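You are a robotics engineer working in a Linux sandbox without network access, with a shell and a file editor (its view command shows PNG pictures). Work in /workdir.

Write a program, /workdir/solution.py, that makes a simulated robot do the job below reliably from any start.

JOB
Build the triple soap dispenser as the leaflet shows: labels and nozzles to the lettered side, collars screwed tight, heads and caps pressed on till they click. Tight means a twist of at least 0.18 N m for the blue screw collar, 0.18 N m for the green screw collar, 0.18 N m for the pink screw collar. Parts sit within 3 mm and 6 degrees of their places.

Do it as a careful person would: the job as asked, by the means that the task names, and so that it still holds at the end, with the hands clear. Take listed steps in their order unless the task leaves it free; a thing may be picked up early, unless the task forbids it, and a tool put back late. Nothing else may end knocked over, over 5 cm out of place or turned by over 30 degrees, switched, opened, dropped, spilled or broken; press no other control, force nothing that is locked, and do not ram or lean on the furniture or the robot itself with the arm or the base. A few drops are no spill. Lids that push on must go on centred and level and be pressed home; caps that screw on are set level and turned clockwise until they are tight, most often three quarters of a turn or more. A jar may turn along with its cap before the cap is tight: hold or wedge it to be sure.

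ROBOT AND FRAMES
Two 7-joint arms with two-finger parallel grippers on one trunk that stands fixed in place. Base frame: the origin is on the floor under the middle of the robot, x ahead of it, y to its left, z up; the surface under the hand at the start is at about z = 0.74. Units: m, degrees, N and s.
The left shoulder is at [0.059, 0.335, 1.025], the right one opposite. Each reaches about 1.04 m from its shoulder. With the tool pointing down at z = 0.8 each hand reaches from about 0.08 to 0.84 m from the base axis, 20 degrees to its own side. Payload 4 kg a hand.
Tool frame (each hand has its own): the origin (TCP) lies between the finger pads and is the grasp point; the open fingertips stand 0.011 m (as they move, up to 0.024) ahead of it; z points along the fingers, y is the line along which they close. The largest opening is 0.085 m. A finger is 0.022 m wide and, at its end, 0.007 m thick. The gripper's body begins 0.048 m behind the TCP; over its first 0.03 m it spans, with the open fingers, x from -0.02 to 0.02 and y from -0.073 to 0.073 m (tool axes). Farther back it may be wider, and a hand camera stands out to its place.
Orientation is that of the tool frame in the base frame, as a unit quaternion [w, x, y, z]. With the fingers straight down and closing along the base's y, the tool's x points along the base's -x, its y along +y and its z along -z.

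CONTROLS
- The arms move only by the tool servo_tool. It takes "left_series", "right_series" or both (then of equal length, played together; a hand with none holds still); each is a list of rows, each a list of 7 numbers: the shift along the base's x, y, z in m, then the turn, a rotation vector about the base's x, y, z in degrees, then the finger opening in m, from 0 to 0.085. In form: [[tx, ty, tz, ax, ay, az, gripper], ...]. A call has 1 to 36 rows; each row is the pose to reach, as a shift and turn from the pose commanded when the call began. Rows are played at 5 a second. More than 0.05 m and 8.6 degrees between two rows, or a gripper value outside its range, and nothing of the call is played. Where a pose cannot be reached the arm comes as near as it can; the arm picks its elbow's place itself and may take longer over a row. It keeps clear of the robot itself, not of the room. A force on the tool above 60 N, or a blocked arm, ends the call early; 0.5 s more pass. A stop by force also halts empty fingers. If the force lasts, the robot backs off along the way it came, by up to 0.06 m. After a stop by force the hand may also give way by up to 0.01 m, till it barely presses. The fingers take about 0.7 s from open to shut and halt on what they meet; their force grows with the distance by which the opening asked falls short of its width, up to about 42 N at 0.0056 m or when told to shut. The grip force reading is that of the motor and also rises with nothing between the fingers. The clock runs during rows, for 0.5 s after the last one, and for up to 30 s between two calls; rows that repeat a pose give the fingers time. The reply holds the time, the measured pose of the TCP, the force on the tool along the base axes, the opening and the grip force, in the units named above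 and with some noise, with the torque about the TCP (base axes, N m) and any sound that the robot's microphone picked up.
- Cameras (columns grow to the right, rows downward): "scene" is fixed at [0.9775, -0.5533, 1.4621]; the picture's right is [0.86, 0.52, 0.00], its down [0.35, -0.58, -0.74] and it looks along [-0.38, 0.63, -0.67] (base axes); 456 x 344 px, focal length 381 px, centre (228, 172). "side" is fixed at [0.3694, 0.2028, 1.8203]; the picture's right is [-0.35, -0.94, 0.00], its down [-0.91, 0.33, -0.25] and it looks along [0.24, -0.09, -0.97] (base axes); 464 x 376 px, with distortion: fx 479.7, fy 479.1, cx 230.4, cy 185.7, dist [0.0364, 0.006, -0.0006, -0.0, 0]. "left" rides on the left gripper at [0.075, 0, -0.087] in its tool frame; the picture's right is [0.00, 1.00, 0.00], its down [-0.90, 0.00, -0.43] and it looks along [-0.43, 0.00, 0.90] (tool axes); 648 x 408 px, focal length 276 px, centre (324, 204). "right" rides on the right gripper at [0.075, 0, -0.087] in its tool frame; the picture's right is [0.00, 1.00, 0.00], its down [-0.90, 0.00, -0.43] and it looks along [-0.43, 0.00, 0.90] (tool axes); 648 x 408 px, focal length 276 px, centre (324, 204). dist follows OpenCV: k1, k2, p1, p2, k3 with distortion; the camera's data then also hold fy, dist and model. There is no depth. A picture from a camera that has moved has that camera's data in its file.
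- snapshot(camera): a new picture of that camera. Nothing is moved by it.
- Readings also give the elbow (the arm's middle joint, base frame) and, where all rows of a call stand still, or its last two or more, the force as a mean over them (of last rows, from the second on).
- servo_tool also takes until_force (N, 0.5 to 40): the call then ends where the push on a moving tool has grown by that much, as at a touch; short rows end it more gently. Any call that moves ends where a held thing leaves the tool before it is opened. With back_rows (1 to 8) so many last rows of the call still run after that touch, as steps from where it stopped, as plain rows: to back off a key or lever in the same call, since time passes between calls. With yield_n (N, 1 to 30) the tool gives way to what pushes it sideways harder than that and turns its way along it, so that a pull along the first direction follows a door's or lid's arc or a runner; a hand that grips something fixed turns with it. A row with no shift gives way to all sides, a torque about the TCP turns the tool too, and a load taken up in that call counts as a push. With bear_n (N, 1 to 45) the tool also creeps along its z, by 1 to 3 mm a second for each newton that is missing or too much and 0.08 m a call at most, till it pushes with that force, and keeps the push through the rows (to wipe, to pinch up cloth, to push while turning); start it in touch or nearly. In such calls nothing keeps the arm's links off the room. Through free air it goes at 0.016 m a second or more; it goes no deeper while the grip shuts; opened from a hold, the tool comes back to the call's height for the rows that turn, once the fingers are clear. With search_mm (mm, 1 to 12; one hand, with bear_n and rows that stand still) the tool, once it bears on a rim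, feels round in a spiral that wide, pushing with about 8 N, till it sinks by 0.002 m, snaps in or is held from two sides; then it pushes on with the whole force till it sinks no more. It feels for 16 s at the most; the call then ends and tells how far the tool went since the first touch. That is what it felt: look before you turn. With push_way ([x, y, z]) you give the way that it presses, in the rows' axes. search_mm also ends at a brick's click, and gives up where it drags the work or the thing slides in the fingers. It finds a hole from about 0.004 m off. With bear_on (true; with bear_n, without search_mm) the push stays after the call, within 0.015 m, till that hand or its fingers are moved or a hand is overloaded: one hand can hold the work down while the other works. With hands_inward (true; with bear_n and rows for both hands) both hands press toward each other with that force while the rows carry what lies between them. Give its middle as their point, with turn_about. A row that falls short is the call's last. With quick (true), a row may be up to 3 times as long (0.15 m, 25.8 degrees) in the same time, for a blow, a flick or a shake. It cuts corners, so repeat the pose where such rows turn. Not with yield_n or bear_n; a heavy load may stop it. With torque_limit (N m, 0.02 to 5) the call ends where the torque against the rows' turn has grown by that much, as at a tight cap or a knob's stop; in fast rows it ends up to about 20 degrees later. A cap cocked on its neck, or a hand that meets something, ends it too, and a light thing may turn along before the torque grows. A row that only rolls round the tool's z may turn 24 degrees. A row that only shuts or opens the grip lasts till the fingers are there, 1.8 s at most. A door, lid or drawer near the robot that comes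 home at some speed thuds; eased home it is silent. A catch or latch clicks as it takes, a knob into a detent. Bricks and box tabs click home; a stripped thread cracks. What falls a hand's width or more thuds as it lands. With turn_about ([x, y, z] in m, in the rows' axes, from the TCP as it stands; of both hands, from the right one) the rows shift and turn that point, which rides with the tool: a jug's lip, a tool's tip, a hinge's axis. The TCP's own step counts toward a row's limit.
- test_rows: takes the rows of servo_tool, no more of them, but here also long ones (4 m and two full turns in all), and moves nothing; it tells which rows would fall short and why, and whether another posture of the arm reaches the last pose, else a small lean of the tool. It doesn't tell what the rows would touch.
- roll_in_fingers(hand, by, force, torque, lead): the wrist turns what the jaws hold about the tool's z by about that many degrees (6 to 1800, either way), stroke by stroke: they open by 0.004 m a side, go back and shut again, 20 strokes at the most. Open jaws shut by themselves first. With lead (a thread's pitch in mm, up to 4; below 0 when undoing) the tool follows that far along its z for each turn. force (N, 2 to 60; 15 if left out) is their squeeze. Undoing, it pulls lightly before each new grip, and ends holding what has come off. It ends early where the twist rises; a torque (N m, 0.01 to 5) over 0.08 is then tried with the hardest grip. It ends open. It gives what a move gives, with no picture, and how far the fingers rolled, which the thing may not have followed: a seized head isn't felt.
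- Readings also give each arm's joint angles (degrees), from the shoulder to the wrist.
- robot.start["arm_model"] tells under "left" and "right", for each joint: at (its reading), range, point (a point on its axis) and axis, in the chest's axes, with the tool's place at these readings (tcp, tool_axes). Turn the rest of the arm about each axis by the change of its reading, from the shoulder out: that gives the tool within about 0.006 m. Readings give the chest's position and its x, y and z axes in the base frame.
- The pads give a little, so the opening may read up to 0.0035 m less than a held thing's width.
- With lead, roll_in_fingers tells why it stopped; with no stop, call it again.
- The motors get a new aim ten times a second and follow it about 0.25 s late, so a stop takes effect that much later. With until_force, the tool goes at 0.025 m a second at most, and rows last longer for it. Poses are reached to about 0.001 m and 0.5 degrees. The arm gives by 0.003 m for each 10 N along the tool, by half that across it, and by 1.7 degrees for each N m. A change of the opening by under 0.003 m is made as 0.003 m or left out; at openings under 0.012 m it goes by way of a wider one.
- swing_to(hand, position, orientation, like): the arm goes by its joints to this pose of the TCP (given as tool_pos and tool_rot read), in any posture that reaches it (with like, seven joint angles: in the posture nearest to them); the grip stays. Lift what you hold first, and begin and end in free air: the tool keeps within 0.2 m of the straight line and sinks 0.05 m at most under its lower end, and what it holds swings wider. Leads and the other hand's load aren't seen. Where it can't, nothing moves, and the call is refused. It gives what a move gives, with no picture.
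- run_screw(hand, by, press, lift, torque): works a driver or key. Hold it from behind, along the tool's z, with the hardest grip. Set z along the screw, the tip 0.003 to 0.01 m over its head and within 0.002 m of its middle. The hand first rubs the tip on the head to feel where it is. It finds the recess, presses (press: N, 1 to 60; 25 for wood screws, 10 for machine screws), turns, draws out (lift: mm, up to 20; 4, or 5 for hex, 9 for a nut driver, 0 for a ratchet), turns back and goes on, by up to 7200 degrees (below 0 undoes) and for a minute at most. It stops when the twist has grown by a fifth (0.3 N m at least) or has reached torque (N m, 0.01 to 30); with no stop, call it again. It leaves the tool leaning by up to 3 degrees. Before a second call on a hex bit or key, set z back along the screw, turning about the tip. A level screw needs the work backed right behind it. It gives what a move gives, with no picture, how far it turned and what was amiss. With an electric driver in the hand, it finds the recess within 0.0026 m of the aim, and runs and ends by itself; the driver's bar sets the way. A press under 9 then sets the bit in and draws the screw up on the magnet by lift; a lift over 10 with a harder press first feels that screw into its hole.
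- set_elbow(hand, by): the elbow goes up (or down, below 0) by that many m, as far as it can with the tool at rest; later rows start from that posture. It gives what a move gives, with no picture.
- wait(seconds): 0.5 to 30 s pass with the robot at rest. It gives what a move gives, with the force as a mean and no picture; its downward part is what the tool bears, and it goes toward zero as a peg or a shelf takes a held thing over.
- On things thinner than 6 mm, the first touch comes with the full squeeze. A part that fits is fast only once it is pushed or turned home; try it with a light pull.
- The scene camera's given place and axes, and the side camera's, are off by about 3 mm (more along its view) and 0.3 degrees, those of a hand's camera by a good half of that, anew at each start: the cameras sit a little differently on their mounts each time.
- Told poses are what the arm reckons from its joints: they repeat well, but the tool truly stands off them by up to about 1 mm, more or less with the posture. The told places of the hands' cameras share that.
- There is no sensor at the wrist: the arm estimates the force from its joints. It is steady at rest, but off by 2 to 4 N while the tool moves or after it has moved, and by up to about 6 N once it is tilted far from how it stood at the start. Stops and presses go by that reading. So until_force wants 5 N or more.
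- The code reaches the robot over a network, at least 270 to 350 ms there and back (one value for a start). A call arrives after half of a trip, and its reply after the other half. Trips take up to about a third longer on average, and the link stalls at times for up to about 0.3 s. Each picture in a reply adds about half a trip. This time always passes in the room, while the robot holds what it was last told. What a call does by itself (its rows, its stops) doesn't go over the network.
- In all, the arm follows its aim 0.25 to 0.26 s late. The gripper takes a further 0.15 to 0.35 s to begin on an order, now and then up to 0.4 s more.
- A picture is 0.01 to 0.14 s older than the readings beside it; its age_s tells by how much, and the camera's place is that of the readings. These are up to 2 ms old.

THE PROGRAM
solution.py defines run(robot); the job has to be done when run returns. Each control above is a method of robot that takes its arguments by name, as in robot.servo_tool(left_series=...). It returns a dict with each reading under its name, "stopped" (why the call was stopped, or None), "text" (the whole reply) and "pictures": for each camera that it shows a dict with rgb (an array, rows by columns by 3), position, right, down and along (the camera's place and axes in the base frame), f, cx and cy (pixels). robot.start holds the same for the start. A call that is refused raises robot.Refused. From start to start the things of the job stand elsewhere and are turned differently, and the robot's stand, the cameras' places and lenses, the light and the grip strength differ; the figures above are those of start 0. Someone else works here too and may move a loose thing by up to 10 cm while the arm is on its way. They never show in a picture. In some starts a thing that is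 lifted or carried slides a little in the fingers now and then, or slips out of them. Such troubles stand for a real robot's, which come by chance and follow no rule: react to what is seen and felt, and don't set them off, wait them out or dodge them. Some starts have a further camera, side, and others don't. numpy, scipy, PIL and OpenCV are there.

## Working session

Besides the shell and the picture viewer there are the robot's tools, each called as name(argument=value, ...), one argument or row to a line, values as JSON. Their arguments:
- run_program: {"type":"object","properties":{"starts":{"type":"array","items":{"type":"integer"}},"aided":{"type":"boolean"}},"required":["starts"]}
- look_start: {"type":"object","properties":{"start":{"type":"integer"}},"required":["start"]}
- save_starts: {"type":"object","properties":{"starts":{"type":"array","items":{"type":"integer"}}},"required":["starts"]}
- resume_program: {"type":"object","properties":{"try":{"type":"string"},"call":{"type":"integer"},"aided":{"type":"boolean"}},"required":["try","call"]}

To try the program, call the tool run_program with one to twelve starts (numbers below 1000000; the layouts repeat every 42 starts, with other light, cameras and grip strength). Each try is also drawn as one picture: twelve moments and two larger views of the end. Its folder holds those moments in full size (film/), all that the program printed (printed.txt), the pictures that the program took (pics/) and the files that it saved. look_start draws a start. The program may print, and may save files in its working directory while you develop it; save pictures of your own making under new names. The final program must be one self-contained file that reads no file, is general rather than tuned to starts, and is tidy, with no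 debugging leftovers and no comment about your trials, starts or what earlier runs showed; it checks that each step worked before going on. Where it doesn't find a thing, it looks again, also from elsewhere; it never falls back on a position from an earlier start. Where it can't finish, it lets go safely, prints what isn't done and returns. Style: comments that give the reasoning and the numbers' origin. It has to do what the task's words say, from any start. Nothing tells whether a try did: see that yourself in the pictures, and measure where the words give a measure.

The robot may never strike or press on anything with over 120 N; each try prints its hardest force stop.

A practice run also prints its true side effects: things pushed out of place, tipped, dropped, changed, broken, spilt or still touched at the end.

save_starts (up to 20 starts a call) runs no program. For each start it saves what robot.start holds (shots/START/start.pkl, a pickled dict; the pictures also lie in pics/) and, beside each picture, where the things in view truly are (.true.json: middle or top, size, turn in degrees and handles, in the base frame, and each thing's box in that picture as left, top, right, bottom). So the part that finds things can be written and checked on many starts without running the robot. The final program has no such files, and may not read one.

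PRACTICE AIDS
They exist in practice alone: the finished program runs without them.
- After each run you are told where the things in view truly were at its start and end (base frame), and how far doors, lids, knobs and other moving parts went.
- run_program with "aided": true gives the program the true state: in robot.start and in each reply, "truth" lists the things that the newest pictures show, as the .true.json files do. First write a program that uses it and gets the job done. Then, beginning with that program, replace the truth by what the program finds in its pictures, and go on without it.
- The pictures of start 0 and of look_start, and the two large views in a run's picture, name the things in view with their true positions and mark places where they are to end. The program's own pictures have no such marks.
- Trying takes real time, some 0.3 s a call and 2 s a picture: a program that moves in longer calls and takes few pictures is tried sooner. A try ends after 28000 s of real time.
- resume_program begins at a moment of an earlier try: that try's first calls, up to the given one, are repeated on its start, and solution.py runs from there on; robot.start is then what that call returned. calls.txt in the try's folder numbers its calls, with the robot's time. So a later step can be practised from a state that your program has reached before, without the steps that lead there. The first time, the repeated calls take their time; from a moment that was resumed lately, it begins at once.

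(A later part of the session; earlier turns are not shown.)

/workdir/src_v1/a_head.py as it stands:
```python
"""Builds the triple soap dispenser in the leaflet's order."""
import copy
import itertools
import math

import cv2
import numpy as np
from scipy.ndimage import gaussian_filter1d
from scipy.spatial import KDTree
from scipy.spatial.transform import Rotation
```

```bash
cd /workdir; ls; wc -l src/*.py
```

```text
__pycache__
cases.pkl
dev
geo
held.pkl
pics
runs
shots
solution.py
src
src_v1
src_v2
start0
tools
view
    12 src/a_head.py
    56 src/b_geom.py
   140 src/c_shape.py
   119 src/d_parts.py
   220 src/e_vision.py
   143 src/f_fallen.py
   178 src/f_find.py
   269 src/g_arm.py
   199 src/h_plan.py
   296 src/i_bench.py
   466 src/j_job.py
  2098 total
```

```bash
cd /workdir; cat src/j_job.py
```

```text
# ------------------------------------------------------------------------------------------------
# The job
# ------------------------------------------------------------------------------------------------

class Step:
    """One part to fit: its foot goes to `x` and `z` in the stand's frame, centred on the `host`
    below it if there is one. It may first meet something `entry` higher, has passed every rim once
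    it is `inside` higher, and rests `proud` higher until it is pressed. All in mm, as felt with the parts."""

    def __init__(self, name, kind, colour, x, z, entry, inside, proud=0.0, host=None):
        self.name, self.kind, self.colour, self.host = name, kind, colour, host
        self.x, self.z, self.entry, self.inside, self.proud = np.divide((x, z, entry, inside, proud), 1e3)
        self.plan = None        # by which a part was put in


STEPS = ([Step(f"{colour} bottle", BOTTLE, colour, x, 8, 22, 10) for colour, x in zip(COLOURS, POCKETS)]
         + [Step("yoke", YOKE, "slate", 0, 93.5, 27, 4.5)]
         + [Step(f"{side} cap", CAP, "black", x, 101.5, 12, 5.2, proud=1.7) for side, x in zip(("left", "right"), POSTS)]
         + [Step(f"{colour} bottle's insert", INSERT, "white", x, 42.5, 78, 30, host=BOTTLE) for colour, x in zip(COLOURS, POCKETS)]
         + [Step(f"{colour} collar", COLLAR, colour, x, 113.8, 49, 4, host=BOTTLE) for colour, x in zip(COLOURS, POCKETS)]
         + [Step(f"{colour} head", HEAD, colour, x, 152, 11, 6, proud=1.2, host=COLLAR) for colour, x in zip(COLOURS, POCKETS)])

# Where to try next when a part lands on a rim, in mm along the tool's level x and y. The fits leave
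# 0.7 mm of play or more, and depth along the camera's view (x) is seen worst.
RETRIES = ((0, 0), (0, 0), (0.8, 0), (-0.8, 0), (0, 0.8), (0, -0.8), (1.6, 0.6), (-1.6, -0.6), (1.6, -0.6), (-1.6, 0.6))
PITCH = 0.003       # of the collar's thread, which is two turns long
TIGHT = 0.3         # N m; the job asks for 0.18, and the fingers slip at 0.5 or more
MIDDLE = (0.5, 0.0)         # where both arms reach best
ATTEMPTS = 16       # for each step; turning a fallen part the right way up takes up to three of them
DETOUR = {0: 0, 20: 4, 55: 30, 82: 15, 90: 15, 180: 30}      # the cost of putting a part aside at this lean


class Job:
    def __init__(self, robot):
        self.bench, self.setbacks = Bench(robot), (Setback, robot.Refused)
        self.upset = False      # whether the hands have yet to come clear after a setback
        self.in_hand = None     # the plan by which the load goes into its place, while that holds good

    def host_of(self, step):
        pocket = carry(self.bench.stand.pose, (step.x, 0, 0))
        return min((part for part in self.bench.fitted if part.kind is step.host),
                   key=lambda part: length(part.pose[:2, 3] - pocket[:2]))

    def place_of(self, step):
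        place = self.bench.stand.pose @ frame((step.x, 0, step.z))
        if step.host:
            place[:2, 3] = self.host_of(step).pose[:2, 3]
        return place

    def persist(self, action):
        """Repeats the action till it tells that it is done."""
        for _ in range(ATTEMPTS):
            try:
                if self.upset:
                    self.recover()
                if action():
                    return
            except self.setbacks as why:
                print(f"Setback: {why}")
                self.upset = True
        raise Stuck("it went wrong too often")

    def advance(self, step):
        """Gets the step done, or else one move nearer to that."""
        if not step.plan:
            self.bring(step)
        if step.plan:
            self.secure(step)
        return bool(step.plan)

    @staticmethod
    def as_held(arm):
        return [Plan(0, arm.load, arm, inverse(arm.grip), arm.opening)]

    def bring(self, step):
        """Takes a part, unless one is in hand, to its place or to where it can be taken better."""
        bench = self.bench
        arm = next((arm for arm in bench.arms if arm.load), None)
        if arm:
            plan = self.in_hand and arm.holds(arm.load.kind) and self.direct(step, self.as_held(arm))
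            plan, self.in_hand = plan or self.aside_at_once(self.as_held(arm)), plan
        else:
            for part in bench.missing():
                bench.find(part)
            bench.find_front(bench.stand)
            plan, direct = self.choose(step)
            if not plan:
                return self.drag(self.parts_for(step)[0])
            self.take(plan)
            self.in_hand = plan if direct else None
        if self.in_hand:
            self.put(step, plan)
        else:
            self.set_down(plan)

    def recover(self):
        """Ends with the hands above the parts, holding nothing but a load that is still there."""
        bench = self.bench
        for arm in bench.arms:
            arm.call("wait", seconds=1.0)       # fingers that have lost their load take 0.7 s to shut
            if arm.load and arm.width < 0.003:
                bench.lose(arm.load, arm.pose[:3, 3])
                arm.load = None
            elif not arm.load and arm.opening == 0 and arm.width > 0.003:
                arm.set_fingers(arm.width + 0.008)
            if not arm.load:
                with contextlib.suppress(Setback):      # travelling checks the height again
                    bench.withdraw(arm)
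        self.upset = False

    # -- choosing --------------------------------------------------------------------------------

    def takings(self, part, lean=0, cloud=None, thorough=False):
        """The ways to take a part so that it can be brought to this lean. Odd holds are tried only if
        the usual ones are poor."""
        arms, cloud = self.bench.arms, self.bench.cloud(part) if cloud is None else cloud
        usual = standing_holds(part.kind) if (part.stands and not lean) or part.kind.flats else fallen_holds(part, lean)
        plans = takings(arms, part, usual, cloud)
        if thorough and not part.kind.flats and all(plan.cost > 9 for plan in plans):
            plans += takings(arms, part, fallen_holds(part, lean, cramped=True), cloud)
        return plans

    def direct(self, step, plans):
        """The best of the plans that leads into the step's place, turned any way that looks the same."""
        ends = [self.place_of(step) @ upright(0, 0, 0, yaw) for yaw in range(0, 360, step.kind.period or 15)]
        return plans and best_plan(plans, lambda hold: ends, self.bench.cloud(plans[0].part), step.entry + 0.04)

    def open_spots(self, part, count=5):
        """Places near the middle of the table with the most room round them, and far enough from its
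        edges for a round part to roll a little."""
        xy = Ground((0.3, -0.45, 0.75, 0.45), 0.02).xy.reshape(-1, 2)
        xy = xy[self.bench.room.free(xy) > part.kind.size + 0.04]
        room = KDTree(self.bench.cloud(part)[:, :2]).query(xy)[0] - part.kind.size
        worth = np.where(room > 0.005, np.minimum(room, 0.08) - 0.15 * np.linalg.norm(xy - MIDDLE, axis=1), -np.inf)
        spots = []
        while len(spots) < count and worth.max(initial=-np.inf) > -np.inf:
            spots.append(xy[worth.argmax()])
            worth[np.linalg.norm(xy - spots[-1], axis=1) < 0.1] = -np.inf
        return spots

    def aside(self, plans, lean, wanted=lambda end: True):
        """The best of the plans that leads to an open spot, with the part at this lean."""
        if not plans:
            return None
        part, spots = plans[0].part, self.open_spots(plans[0].part)
        plan = best_plan(plans, lambda hold: [resting(part.kind, hold, lean, xy, yaw) for xy in spots for yaw in range(0, 360, 30)],
                         self.bench.cloud(part), 0.06, wanted)
        if plan:
            plan.cost += DETOUR[lean]
        return plan

    def aside_at_once(self, plans):
        plan = cheapest(self.aside(plans, lean) for lean in plans[0].part.kind.rests)
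        if not plan:
            raise Stuck(f"there is no room to put the {plans[0].part.name} down")
        return plan

    def onward(self, step, part, limit):
        """The best way to put the part aside such that the next grip gets it further for under `limit`."""
        costs, best = {}, None

        def helps(end):
            there, lean = part.at(end), lean_of(end)
            key = (*np.round(there.middle[:2], 2), *np.round(end[:2, 2], 1), round(yaw_of(end) / 20) if part.kind.period else 0)
            if key not in costs:
                plans = self.takings(there, 90 if lean > 135 else 0, self.bench.cloud(part))
                plan = self.direct(step, plans) if part.stands or part.kind is INSERT else cheapest(plans)
                costs[key] = plan.cost if plan else math.inf
            return costs[key] < limit

        for lean in part.kind.rests:
            if not best or best.cost > DETOUR[lean] + 3:
                best = cheapest([best, self.aside(self.takings(part, lean, thorough=True), lean, helps if part.stands or lean > 45 else lambda end: True)])
        return best

    def parts_for(self, step):
        return [part for part in self.bench.loose if (part.kind, part.colour) == (step.kind, step.colour)]

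    def choose(self, step):
        """A plan, if there is one, and whether it leads into the step's place. Where no one grip suits both ends, or the
        part has fallen over, it leads to an open spot; where no grip reaches, it makes room."""
        bench, parts = self.bench, self.parts_for(step)
        if step.kind is BOTTLE and parts[0].stands:
            bench.find_front(parts[0])
        plan = cheapest(self.direct(step, self.takings(part)) for part in parts if part.stands or part.kind is INSERT)
        if plan:
            return plan, True
        plan = cheapest(self.onward(step, part, 9) for part in parts) or cheapest(self.onward(step, part, math.inf) for part in parts)
        for other in sorted(bench.loose, key=lambda other: length(other.middle - parts[0].middle))[1:4]:
            if not plan and not other.racked and length(other.middle - parts[0].middle) < other.kind.size + 0.1:
                plan = cheapest(self.aside(self.takings(other, lean), lean) for lean in other.kind.rests)
        return plan, False

    # -- taking and setting down -----------------------------------------------------------------

    def take(self, plan):
        bench, arm, part, kind = self.bench, plan.arm, plan.part, plan.part.kind
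        log("TAKE", part.name, arm.side, "cost", round(plan.cost, 1), "tilt", round(tool_tilt(part.pose @ plan.hold)), round(tool_tilt(plan.end @ plan.hold)), "lean", round(lean_of(part.pose)), round(lean_of(plan.end)), "roll", round(arm.roll(part.pose @ plan.hold)), round(arm.roll(plan.end @ plan.hold)))
        arm.opening = plan.opening
        bench.travel(arm, shifted(part.pose @ plan.hold, z=0.1))
        for height, reach in ((0.035, 0.005), (0.0, 0.003)):
            view = arm.look()
            bench.take_stock(view)
            if bench.missing():
                raise Setback(f"the {bench.missing()[0].name} is not where it was")
            bench.insist_on(part, [view], reach)
            for other in bench.loose:
                if height and other is not part and length(other.middle - part.middle) < 0.13:
                    bench.refit(other, [view])
            if clearance(part.pose @ plan.hold, plan.opening, bench.cloud(part)) < 0.001:
                raise Setback(f"there is less room round the {part.name} than it seemed")
            arm.descend(arm.above(part.pose @ plan.hold, height), within=0.002 if height else 0.001)
        arm.set_fingers(0)
        if not arm.holds(kind):
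            arm.shunned.append(arm.pose)
            bench.lose(part)
            raise Setback(f"the fingers did not close on the {part.name}")
        arm.load, part.racked = part, False
        arm.grip = arm.seat = squared(inverse(arm.pose) @ part.pose, kind)

    def let_go(self, arm):
        part, arm.load = arm.load, None
        arm.set_fingers(part.kind.width + 0.008)

    def set_down(self, plan):
        """It may settle or roll as it is let go, so it is then looked for anew."""
        bench, arm, tool = self.bench, plan.arm, plan.end @ inverse(plan.arm.grip)
        bench.travel(arm, shifted(tool, z=0.03), low=True)
        arm.descend(shifted(tool, z=0.02))
        arm.feel_to(shifted(tool, z=-0.001), force=7, step=0.005)
        log("SET DOWN", round((arm.pose[2, 3] - tool[2, 3]) * 1e3, 1))
        self.let_go(arm)
        bench.lose(plan.part, carry(plan.end, plan.part.kind.middle))
        arm.move(arm.pose @ frame((0, 0, -0.025)), step=0.01, within=0.006)
        bench.withdraw(arm)

    def touch(self, arm, tool):
        """Sets the shut fingertips on something at about this pose; gives the force read before that."""
        self.bench.call_on(arm)
        arm.opening = 0.0
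        self.bench.travel(arm, shifted(tool, z=0.03))
        arm.descend(shifted(tool, z=0.008))
        idle = arm.force
        if not arm.feel_to(shifted(tool, z=-0.008), force=6, step=0.004):
            raise Setback("the fingertips met nothing")
        return idle

    def drag(self, part):
        """Draws a part that no grip reaches 6 cm into the open: the pads take hold of it better than
        the table does. It is then looked for anew."""
        bench, points, options = self.bench, part.cloud, []
        top = np.array([*part.middle[:2], points[np.linalg.norm((points - part.middle)[:, :2], axis=1) < 0.012, 2].max()])

        def gap(shift):
            return min([bench.room.free((points + shift)[:, :2]).min(), 0.05]
                       + [other.kind.shape.distance(carry(inverse(other.pose), points + shift)).min() for other in bench.standing(part)])

        for shift in (0.06 * heading(way) for way in range(0, 360, 30)):
            gaps = [gap(share * shift) for share in np.linspace(0, 1, 5)]
            if min(gaps) > min(gaps[0], 0.004) - 0.002 and not part.racked:
                cost, arm, tool = best_touch(bench.arms, top, bench.cloud(part), shift)
                options.append((cost - 200 * gaps[-1] + 50 * length((top + shift)[:2] - MIDDLE), arm, tool, shift))
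        cost, arm, tool, shift = min(options, key=lambda option: option[0], default=(math.inf, None, None, None))
        try:
            if cost == math.inf:
                raise Setback(f"no grip reaches the {part.name}")
            log("DRAG", part.name, arm.side, round(tool_tilt(tool)), np.round(part.middle, 3), np.round(shift, 3))
            self.touch(arm, tool)
            arm.feel_to(shifted(arm.pose, *shift), force=15)
            bench.withdraw(arm)
        finally:
            bench.lose(part)

    # -- fitting ---------------------------------------------------------------------------------

    def measure_place(self, step, views, reach):
        """A host stands within a millimetre of its pocket's middle."""
        self.bench.measure_build(views, reach)
        if step.host:
            host = self.host_of(step)
            host.pose = frame((*carry(self.bench.stand.pose, (step.x, 0, 0))[:2], host.pose[2, 3]), host.pose[:3, :3])
            self.bench.refit(host, views, 0.002)

    def put(self, step, plan):
        """Sets the load into its place, presses it home if it snaps, and lets go."""
        bench, arm, part = self.bench, plan.arm, plan.part
        spin = upright(0, 0, 0, yaw_of(plan.end) - yaw_of(self.place_of(step)))

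        def seated(above=0.0):
            return shifted(self.place_of(step) @ spin @ inverse(arm.grip), z=above)

        bench.travel(arm, seated(step.entry + 0.035), low=True)
        views = [arm.look()]
        bench.measure_load(arm, views[-1])
        self.measure_place(step, views, 0.005)
        if part.kind in (BOTTLE, YOKE):     # they hide their own place
            outline = np.array([(x, y, 0.001) for x in np.linspace(-1, 1, 7) * part.kind.shape.radius * 0.7 for y in (-0.024, 0, 0.024)])
            views += bench.look_at(carry(self.place_of(step) @ frame((0, 0, step.entry + 0.002)), outline))
            bench.measure_load(arm, views[-1])
            self.measure_place(step, views, 0.003)
            bench.travel(arm, seated(step.entry + 0.035), low=True)
        arm.clicked = False
        for x, y in RETRIES:
            if arm.pose[2, 3] > seated(step.entry + 0.016)[2, 3]:
                arm.descend(seated(step.entry + 0.012))
            views = views[-2:] + [arm.look()]
            bench.measure_load(arm, views[-1])
            self.measure_place(step, views, 0.002)
            aim = shifted(seated(), *(turn((0, 0, tool_yaw(arm.pose))) @ (x / 1e3, y / 1e3, 0)))
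            arm.move(shifted(aim, z=step.entry + 0.004), step=0.01, within=0.0004)
            log("aim", np.round((arm.pose[:3, 3] - aim[:3, 3])[:2] * 1e3, 1), np.round(turn_between(aim, arm.pose), 1))
            idle = arm.force
            arm.feel_to(shifted(aim, z=-0.008), force=8, step=0.004)
            log("TOUCH", x, round((arm.pose[2, 3] - aim[2, 3] - step.proud) * 1e3, 1), np.round((arm.pose[:3, 3] - aim[:3, 3])[:2] * 1e3, 1), np.round(arm.force - idle, 1))
            if not arm.holds(part.kind):
                raise Setback(f"the {part.name} has slipped in the fingers")
            if arm.pose[2, 3] - aim[2, 3] < step.inside:
                break
            arm.rise(aim[2, 3] + step.entry + 0.008)
        else:
            self.in_hand = None
            arm.shunned.append(arm.pose)
            raise Setback(f"the {part.name} does not go in")
        if step.proud:
            arm.press((14, 18, 22, 26, 30), idle)       # from 26 to 30 N on, it slides in the fingers
        self.let_go(arm)
        part.pose, step.plan = self.place_of(step) @ spin, plan
        bench.loose.remove(part)
        bench.fitted.append(part)

    def take_back(self, step):
        """Counts the step's part as loose again."""
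        self.bench.fitted.remove(step.plan.part)
        self.bench.loose.append(step.plan.part)
        step.plan = None

    def check_fitted(self, step):
        """Sees that the part has stayed in its place. The yoke hardly shows against the stand, but was
        felt to go down over pins and necks, which it cannot leave. A head cannot be turned after its click."""
        bench, arm, part = self.bench, step.plan.arm, step.plan.part
        bench.withdraw(arm)
        view = arm.look()
        bench.measure_build([view], 0.002)
        if part.kind is not YOKE and not bench.refit(part, [view], 0.003) and not bench.refit(part, bench.look_round(part.middle, 0.02), 0.003):
            self.take_back(step)
            bench.lose(part)
            raise Setback(f"the {part.name} has not stayed in its place")
        log("FITTED", part.name, np.round((part.pose - self.place_of(step))[:2, 3] * 1e3, 1), round(wrap(yaw_of(part.pose) - yaw_of(self.place_of(step)), part.kind.period or 1), 1), arm.clicked)
        if part.kind is HEAD and not arm.clicked and abs(wrap(yaw_of(part.pose) - yaw_of(bench.stand.pose))) > 3:
            self.take_back(step)
            raise Setback(f"the {part.name} has turned")

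    def secure(self, step):
        self.check_fitted(step)
        if step.proud and not step.plan.arm.clicked:
            self.press_on_top(step.plan)
            self.check_fitted(step)
        if step.kind is COLLAR:
            self.screw(step)

    def press_on_top(self, plan):
        arm, part = plan.arm, plan.part
        cost, _, tool = best_touch([arm], carry(part.pose, (0, 0, part.kind.shape.height)), self.bench.cloud(part))
        if cost == math.inf:
            raise Stuck(f"the fingertips cannot get at the top of the {part.name}")
        log("TOP", round(tool_tilt(tool)))
        arm.press((14, 22, 28, 34, 40, 45), self.touch(arm, tool))
        if not arm.clicked:
            raise Setback(f"the {part.name} has not clicked")

    def stroke_for(self, collar):
        """The arm and the holds, 8 degrees apart, of the best clockwise stroke round the collar. Far
        from the shoulder only a tilted tool reaches, and only over part of the circle."""
        cloud = nearby(self.bench.cloud(collar), carry(collar.pose, (0, 0, 0)))
        low, best = shifted(collar.pose, z=-2 * PITCH), (-math.inf, None, None)
        for arm, tilt in itertools.product(self.bench.arms, (0, 10, -10, 20, -20, 30, -30)):
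            start = arm.bearing(collar.pose[:3, 3]) - yaw_of(collar.pose) + arm.sign * 160 + 144
            holds = [tool_on(COLLAR, start - 8 * k, tilt) for k in range(37)]
            free = [arm.reaches(low @ hold) and arm.reaches(shifted(low @ hold, z=0.07)) and arm.stretch(low @ hold) > 0.32
                    and clearance(low @ hold, COLLAR.width + 0.002, cloud) > 0.0008 for hold in holds]
            for first, count in itertools.product(range(37), range(8, 26)):
                if first + count <= 37 and all(free[first:first + count]):
                    worth = count - abs(tilt) / 2.5 - abs(first + count / 2 - 18) / 4 - 10 * abs(arm.stretch(low @ holds[first]) - 0.52)
                    best = max(best, (worth, arm, holds[first:first + count]), key=lambda entry: entry[0])
        if not best[1]:
            raise Stuck(f"no grip can turn the {collar.name}")
        return best[1:]

    def stroke(self, arm, collar, holds, way):
        """Grips the collar, turns it along the holds (way 1) or back (way -1), and lets go. Gives the
        angle and the last twist, counted from the reading of the open hand."""
        holds, idle = holds[::way], arm.twist
        arm.move(shifted(arm.pose, z=0.004), shifted(collar.pose @ holds[0], z=0.004), collar.pose @ holds[0], within=0.001, if_needed=True)
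        arm.set_fingers(0)
        if not arm.holds(COLLAR):
            raise Setback(f"the fingers did not close on the {collar.name}")
        # The tool follows the lead with half a millimetre of push; the last two holds are kept for tightening.
        poses = [shifted(collar.pose @ hold, z=-0.0005 - way * PITCH * 8 * k / 360) for k, hold in enumerate(holds[:-2])]
        stopped = arm.play(poses[1:] + poses[-1:], torque_limit=TIGHT if way > 0 else 1.5)["stopped"]
        angle = wrap(tool_yaw(poses[0]) - tool_yaw(arm.pose) - 150 * way) + 150 * way
        # The hand springs back from that stop, so the collar is tightened by plain steps of 3 degrees.
        for _ in range(8):
            if way > 0 and (stopped or arm.twist - idle > TIGHT / 2) and arm.twist - idle < 1.5 * TIGHT:
                arm.play([nudge(np.array([0, 0, 0, 0, 0, -3.0]), collar.pose[:3, 3]) @ arm.pose] * 2)
        loaded = arm.twist
        arm.set_fingers(COLLAR.width + 0.008)
        collar.pose = shifted(collar.pose, z=-PITCH * angle / 360)
        log("stroke", round(angle), bool(stopped), idle, loaded, arm.twist, round((arm.pose[2, 3] - poses[0][2, 3]) * 1e3, 1))
        return angle, loaded - arm.twist

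    def screw(self, step):
        """The collar is tight after about 720 degrees. If it stops well before that it is cocked, and
        if it goes on much longer the thread has not taken: then it is undone and set on anew."""
        bench, collar = self.bench, step.plan.part
        arm, holds = self.stroke_for(collar)
        log("SCREW", arm.side, len(holds), "tilt", round(180 - lean_of(holds[0])), "roll", round(arm.roll(collar.pose @ holds[0])))
        arm.opening = COLLAR.width + 0.008
        bench.travel(arm, shifted(collar.pose @ holds[0], z=0.07))
        view = arm.look()
        bench.measure_build([view], 0.004)
        bench.refit(collar, [view], 0.002)
        arm.descend(collar.pose @ holds[0])

        def turned():
            return (self.place_of(step)[2, 3] - collar.pose[2, 3]) / PITCH * 360

        while turned() < 1150:
            angle, twist = self.stroke(arm, collar, holds, 1)
            if twist >= TIGHT and (turned() > 660 or angle < 20):       # an early stop is tried with a fresh grip
                break
        log("TIGHT", round(turned()))
        if 400 < turned() < 1150:
            return bench.withdraw(arm)
        while turned() > -60:
            if self.stroke(arm, collar, holds, -1)[0] > -20:
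                raise Stuck(f"the {collar.name} is jammed")
        collar.pose[2, 3] = self.place_of(step)[2, 3]
        self.take_back(step)
        raise Setback(f"the {collar.name} did not run down its thread")

    def stand_down(self):
        """Puts down what is still held, if need be on whatever is below, and takes the hands away."""
        for arm in self.bench.arms:
            with contextlib.suppress(Stuck, *self.setbacks):
                if arm.load:
                    self.set_down(self.aside_at_once(self.as_held(arm)))
            with contextlib.suppress(*self.setbacks):
                if arm.load:
                    arm.feel_to(shifted(arm.pose, z=TABLE - arm.pose[2, 3]), force=7)
                    self.let_go(arm)
                self.bench.withdraw(arm)
                arm.park()


def run(robot):
    job, steps = Job(robot), list(STEPS)
    try:
        job.persist(job.bench.survey)
        while steps:
            job.persist(functools.partial(job.advance, steps[0]))
            steps.pop(0)
        print("The dispenser is built.")
    except Stuck as why:
        print(f"Stopped, because {why}. Not done: {', '.join(step.name for step in steps)}.")
    finally:
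        job.stand_down()
```

```bash
cd /workdir; cat src/g_arm.py src/a_head.py src/b_geom.py
```

```text
# ------------------------------------------------------------------------------------------------
# The arms
# ------------------------------------------------------------------------------------------------

OPEN = 0.085
WRIST_BEHIND = 0.3095   # wrist centre behind the TCP, from arm_model
UPPER_ARM, FOREARM = 0.42, 0.314
WALL = 0.56             # for the wrist: a wall stands at y = 0.68
REACH = (0.29, 0.715)   # shoulder to wrist with the elbow bent by 135 and by 26 degrees (limits: 145, 2)
FULL_REACH = 0.73       # with 12 degrees, only to get hold of a part
ROLL = (10.0, 310.0)    # see Arm.roll; the last joint's +-175 degrees less room for the elbow's swing
PARK = {"left": (0.45, 0.48, 1.02), "right": (0.40, -0.60, 1.02)}
CLEARING = {"left": (0.38, 0.13, 1.0), "right": (0.38, -0.54, 1.0)}
POINT_DOWN = np.diag([-1.0, 1.0, -1.0])


class Setback(Exception):
    """Something did not go as planned; the step may be tried again."""


class Stuck(Exception):
    """The step cannot be done."""


def tool_pose(at, yaw, tilt=0.0):
    """Fingers down, closing along a level line. The camera looks toward `yaw`, and `tilt` swings
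    the fingertips that way too."""
    return frame(at, turn((0, 0, yaw)) @ turn((0, -tilt, 0)) @ POINT_DOWN)


def tool_yaw(pose):
    return math.degrees(math.atan2(-pose[0, 1], pose[1, 1]))


def tool_tilt(pose):
    return math.degrees(math.atan2(-pose[2, 0], -pose[2, 2]))


class Arm:
    def __init__(self, robot, side, readings):
        self.robot, self.side, self.readings = robot, side, readings
        self.sign = 1.0 if side == "left" else -1.0
        self.shoulder = np.add(robot.start["arm_model"][side]["point"][1], robot.start["chest position"])
        self.opening = OPEN             # the commanded opening
        # The camera's pose in the tool frame. Its told place wanders by a millimetre round the tool's
        # as that turns, so it is read only once, and then calibrated.
        told = robot.start["pictures"][side]
        axes = Rotation.from_matrix(np.transpose([told["right"], told["down"], told["along"]]))
        self.mount = inverse(self.pose) @ frame(told["position"], axes.as_matrix())
        self.load = None                # the part in the fingers
        self.grip = None                # its pose in the tool frame, as last seen
        self.seat = None                # the same as it was taken, or after its last slide
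        self.clicked = False            # whether the part being fitted has snapped in
        self.shunned = []               # tool poses at which something went wrong
        self.view = None                # its camera's last picture

    @property
    def pose(self):
        w, x, y, z = self.readings[self.side + "_tool_rot"]
        return frame(self.readings[self.side + "_tool_pos"], Rotation.from_quat([x, y, z, w]).as_matrix())

    @property
    def width(self):
        return self.readings[self.side + "_grip_width"]

    @property
    def force(self):
        return np.array(self.readings[self.side + "_wrist_force"])

    @property
    def twist(self):
        """The torque on the tool about the vertical; positive while it turns something clockwise."""
        return self.readings[self.side + "_torque"][2]

    def holds(self, kind):
        """The pads give by up to 3.5 mm."""
        return self.opening == 0 and -0.0045 < self.width - kind.width < 0.003

    def wrist(self, pose):
        return pose[:3, 3] - WRIST_BEHIND * pose[:3, 2]

    def bearing(self, point):
        return math.degrees(math.atan2(point[1] - self.shoulder[1], point[0] - self.shoulder[0]))

    def roll(self, pose, near=160.0):
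        """How far the tool is turned away from looking straight out from the shoulder, which is
        where the last joint has its dead sector: each arm can only turn one way round from there."""
        return near + wrap(self.sign * (tool_yaw(pose) - self.bearing(self.wrist(pose))) - near)

    def stretch(self, pose):
        return length(self.wrist(pose) - self.shoulder)

    def bend(self, pose):
        """The angle of the wrist, with the elbow straight above the line from the shoulder."""
        arm = self.wrist(pose) - self.shoulder
        inner = math.acos(np.clip((arm @ arm + FOREARM ** 2 - UPPER_ARM ** 2) / (2 * length(arm) * FOREARM), -1, 1))
        slope = math.atan2(arm[2], length(arm[:2])) - inner
        forearm = np.array([*arm[:2] / length(arm[:2]) * math.cos(slope), math.sin(slope)])
        return math.degrees(math.acos(np.clip(forearm @ pose[:3, 2], -1, 1)))

    def berth(self, pose):
        """How far the wrist stays from the other arm as that is parked, seen from above."""
        shoulder = self.shoulder[:2] * (1, -1)
        other, wrist = PARK["right" if self.sign > 0 else "left"][:2] - shoulder, self.wrist(pose)[:2] - shoulder
        return length(wrist - other * min(max(wrist @ other / (other @ other), 0), 1))

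    def reaches(self, pose, limit=REACH[1]):
        """The wrist bends by up to 117 degrees and is 0.12 m thick, and a steep tilt takes up some of
        the last joint's range."""
        spare = max(0.0, 150 - lean_of(pose))
        return (REACH[0] <= self.stretch(pose) <= limit and ROLL[0] + spare <= self.roll(pose) <= ROLL[1] - spare
                and self.bend(pose) < 110 and self.wrist(pose)[1] < WALL and self.berth(pose) > 0.13)

    def mishaps(self, pose):
        """How often something went wrong at about this pose."""
        return sum(length(pose[:2, 3] - other[:2, 3]) < 0.04 and length(turn_between(pose, other)) < 25 for other in self.shunned)

    def within_reach(self, pose, limit=REACH[1]):
        """The pose, moved level toward or away from the shoulder as far as the elbow needs."""
        arm = self.wrist(pose) - self.shoulder
        wanted = np.clip(length(arm), REACH[0], limit)
        flat = math.sqrt(max(wanted ** 2 - arm[2] ** 2, 0.01))
        return shifted(pose, *(arm[:2] * (flat / length(arm[:2]) - 1)))

    def above(self, pose, height):
        """This much higher, and drawn in if the arm would otherwise be stretched more than it is there."""
        return self.within_reach(shifted(pose, z=height), max(REACH[1], self.stretch(pose)))

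    def path(self, goals, step=0.04):
        """Poses along straight lines from the present pose, turning the way round that the last
        joint allows. That joint reads about 160 less the roll."""
        poses, start = [], self.pose
        roll = self.roll(start, 160 - self.readings[self.side + "_joint angles"][6])
        for goal in goals:
            spin = wrap(tool_yaw(goal) - tool_yaw(start))
            swing = wrap(self.bearing(self.wrist(goal)) - self.bearing(self.wrist(start)))
            if abs(spin - swing) > 15:
                spin += 360 * round((self.sign * (self.roll(goal) - roll) + swing - spin) / 360)
            rest = turn_between(start, upright(0, 0, 0, -spin) @ goal)
            shift = goal[:3, 3] - start[:3, 3]
            count = max(1, math.ceil(length(shift) / step), math.ceil((abs(spin) + length(rest)) / 8))
            for t in np.arange(1, count) / count:
                pose = frame(start[:3, 3] + t * shift, turn((0, 0, t * spin)) @ turn(t * rest) @ start[:3, :3])
                poses.append(self.within_reach(pose) if abs(spin) > 15 else pose)
            poses.append(goal)
            start, roll = goal, roll + self.sign * (spin - swing)
        return [pose for last, goal in zip([self.pose] + poses, poses) for pose in self._split(last, goal)]

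    @staticmethod
    def _split(start, goal):
        """Keeps a row under its limit of 0.05 m."""
        count = math.ceil(length(goal[:3, 3] - start[:3, 3]) / 0.048)
        return [frame(start[:3, 3] + t * (goal[:3, 3] - start[:3, 3]), turn(t * turn_between(start, goal)) @ start[:3, :3])
                for t in np.arange(1, count) / count] + [goal]

    def rows(self, poses, start):
        return [[*map(float, pose[:3, 3] - start[:3, 3]), *map(float, turn_between(start, pose)),
                 float(self.opening)] for pose in poses]

    def call(self, control, **arguments):
        reply = getattr(self.robot, control)(**arguments)
        self.readings.update(reply)
        self.clicked = (self.clicked or "heard: snap" in reply["text"]) and "heard: pop" not in reply["text"]
        return reply

    def play(self, poses, **options):
        """Runs the poses as rows and gives the last reply. Rows count from the commanded pose, which
        is not told; counting from the measured one makes each move correct the one before."""
        start = self.pose
        for first in range(0, len(poses), 20):      # 20 rows of 8 degrees stay short of half a turn
            part = poses[first:first + 20]
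            reply = self.call("servo_tool", **{self.side + "_series": self.rows(part, start)}, **options)
            if reply["stopped"] or self.miss(part[-1]) > 0.03:
                break
            start = part[-1]
        return reply

    def miss(self, goal):
        """How far the tool is from the goal, with a degree counted as 2 mm."""
        return max(length(self.pose[:3, 3] - goal[:3, 3]), 0.002 * length(turn_between(self.pose, goal)))

    def move(self, *goals, step=0.04, within=0.004, if_needed=False):
        """Through free air, by way of each goal, to `within` of the last. Where the arm cannot get
        there, it goes back the way it came, though not down."""
        if if_needed and self.miss(goals[-1]) <= within:
            return
        poses = self.path(goals, step)
        route = [self.pose] + poses
        for _ in range(3):
            stopped = self.play(poses + poses[-1:])["stopped"]
            if stopped:
                raise Setback(stopped)
            if self.miss(route[-1]) <= within:
                return
            reached = len(route) - 1 - int(np.argmin([self.miss(pose) for pose in route[::-1]]))
            poses = self.path(route[reached + 1:] or route[-1:], step)
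        if self.miss(route[-1]) > 0.006:
            self.shunned.append(route[-1])
            self.play(self.path([self.above(pose, max(0.0, self.pose[2, 3] - pose[2, 3])) for pose in route[reached::-1]]))
            raise Setback("the arm fell short")

    def feel_to(self, goal, force=10, step=0.01):
        """Slowly along a straight line; tells whether it touched something on the way. The force
        reading wanders by up to 4 N while the arm moves."""
        return bool(self.play(self.path([goal], step) + [goal], until_force=force)["stopped"])

    def descend(self, goal, within=0.001):
        """Down among the parts, where nothing should be in the way."""
        self.move(self.above(goal, self.pose[2, 3] - goal[2, 3]), within=0.002, if_needed=True)
        if self.feel_to(goal):
            self.shunned.append(goal)
            raise Setback("something is in the way of the hand")
        self.move(goal, step=0.005, within=within, if_needed=True)

    def rise(self, height):
        """Straight up to this height of the TCP."""
        if height > self.pose[2, 3] + 0.002:
            self.move(self.within_reach(shifted(self.pose, z=height - self.pose[2, 3])), step=0.02, within=0.006)

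    def press(self, forces, idle):
        """Bears straight down with one force after the other until the part snaps in, then eases off.
        The arm gives unevenly, and the side force that this brings jams the part. So each round
        yields to it, as counted from the `idle` reading."""
        start = self.pose[2, 3]

        def bear(force):
            aside = np.clip(0.00025 * (self.force - idle), -0.002, 0.002) * (1, 1, 0)
            self.play([shifted(self.pose, *aside)] * 6, bear_n=force, push_way=[0, 0, -1])
            log("bear", force, np.round(aside[:2] * 1e3, 1), np.round(self.force - idle, 1), round((start - self.pose[2, 3]) * 1e3, 1), self.clicked)

        for force in forces:
            if not self.clicked and start - self.pose[2, 3] < 0.003:        # further down, the pads are sliding
                bear(force)
        bear(6)

    def look(self):
        self.call("wait", seconds=0.5)      # the arm creeps on by 0.3 mm after a move
        self.view = View(self.robot.snapshot(camera=self.side)["pictures"][self.side], self)
        return self.view

    def set_fingers(self, opening):
        self.opening = float(np.clip(opening, 0, OPEN))
        self.play([self.pose])

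    def facing(self, at, roll, tilt=0.0):
        """The tool at this point, turned by `roll` from looking straight out."""
        return tool_pose(at, self.bearing(at) + self.sign * roll, tilt)

    def park(self):
        """Out on its own side, yet far enough from the shoulder that the upper arm leans forward."""
        goal = self.facing(PARK[self.side], np.clip(self.roll(self.pose), 90, 230))
        if length(self.pose[:3, 3] - goal[:3, 3]) > 0.02:
            self.move(shifted(self.pose, z=max(0.0, 0.95 - self.pose[2, 3])), goal)

    def untwist(self):
        """Turning the tool swings the elbow round, and once the upper arm leans back the arm cannot
        find its way out again. So it is then swung into a plain posture, away from wall and shelf."""
        joints = self.readings[self.side + "_joint angles"]
        if joints[1] > 3 and abs(joints[2]) < 75:
            return
        goal = self.facing(CLEARING[self.side], np.clip(self.roll(self.pose), 110, 230))
        self.rise(0.96)
        self.play(self.path([frame(goal[:3, 3], self.pose[:3, :3])]))
        x, y, z, w = map(float, Rotation.from_matrix(goal[:3, :3]).as_quat())
        try:
            self.call("swing_to", hand=self.side, position=list(CLEARING[self.side]), orientation=[w, x, y, z],
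                      like=[-self.sign * self.bearing(goal[:3, 3]), 12, 0, 100, 0, 70, 175 - self.roll(goal)])
        except self.robot.Refused:
            pass
"""Builds the triple soap dispenser in the leaflet's order."""
import contextlib
import copy
import functools
import itertools
import math

import cv2
import numpy as np
from scipy.ndimage import gaussian_filter1d
from scipy.spatial import KDTree
from scipy.spatial.transform import Rotation
# ------------------------------------------------------------------------------------------------
# Poses are 4x4 matrices, lengths are metres and angles degrees, as in the robot's controls.
# ------------------------------------------------------------------------------------------------

def frame(at=(0, 0, 0), axes=None):
    pose = np.eye(4)
    pose[:3, 3] = at
    if axes is not None:
        pose[:3, :3] = axes
    return pose


def turn(vector):
    return Rotation.from_rotvec(vector, degrees=True).as_matrix()


def turn_between(start, end):
    """The rotation vector, about the base's axes, that leads from one pose to the other."""
    return Rotation.from_matrix(end[:3, :3] @ start[:3, :3].T).as_rotvec(degrees=True)


def upright(x, y, z, yaw=0.0):
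    return frame((x, y, z), turn((0, 0, yaw)))


def inverse(pose):
    return np.linalg.inv(pose)


def carry(pose, points):
    return np.asarray(points) @ pose[:3, :3].T + pose[:3, 3]


def shifted(pose, x=0.0, y=0.0, z=0.0):
    return frame((x, y, z)) @ pose


def yaw_of(pose):
    return math.degrees(math.atan2(pose[1, 0] - pose[0, 1], pose[0, 0] + pose[1, 1]))


def lean_of(pose):
    """How far a part's own z leans from the vertical."""
    return math.degrees(math.acos(np.clip(pose[2, 2], -1, 1)))


def wrap(angle, period=360.0):
    return (angle + period / 2) % period - period / 2


def length(vector):
    return float(np.linalg.norm(vector))


def heading(angle):
    return np.array([math.cos(math.radians(angle)), math.sin(math.radians(angle)), 0.0])
```

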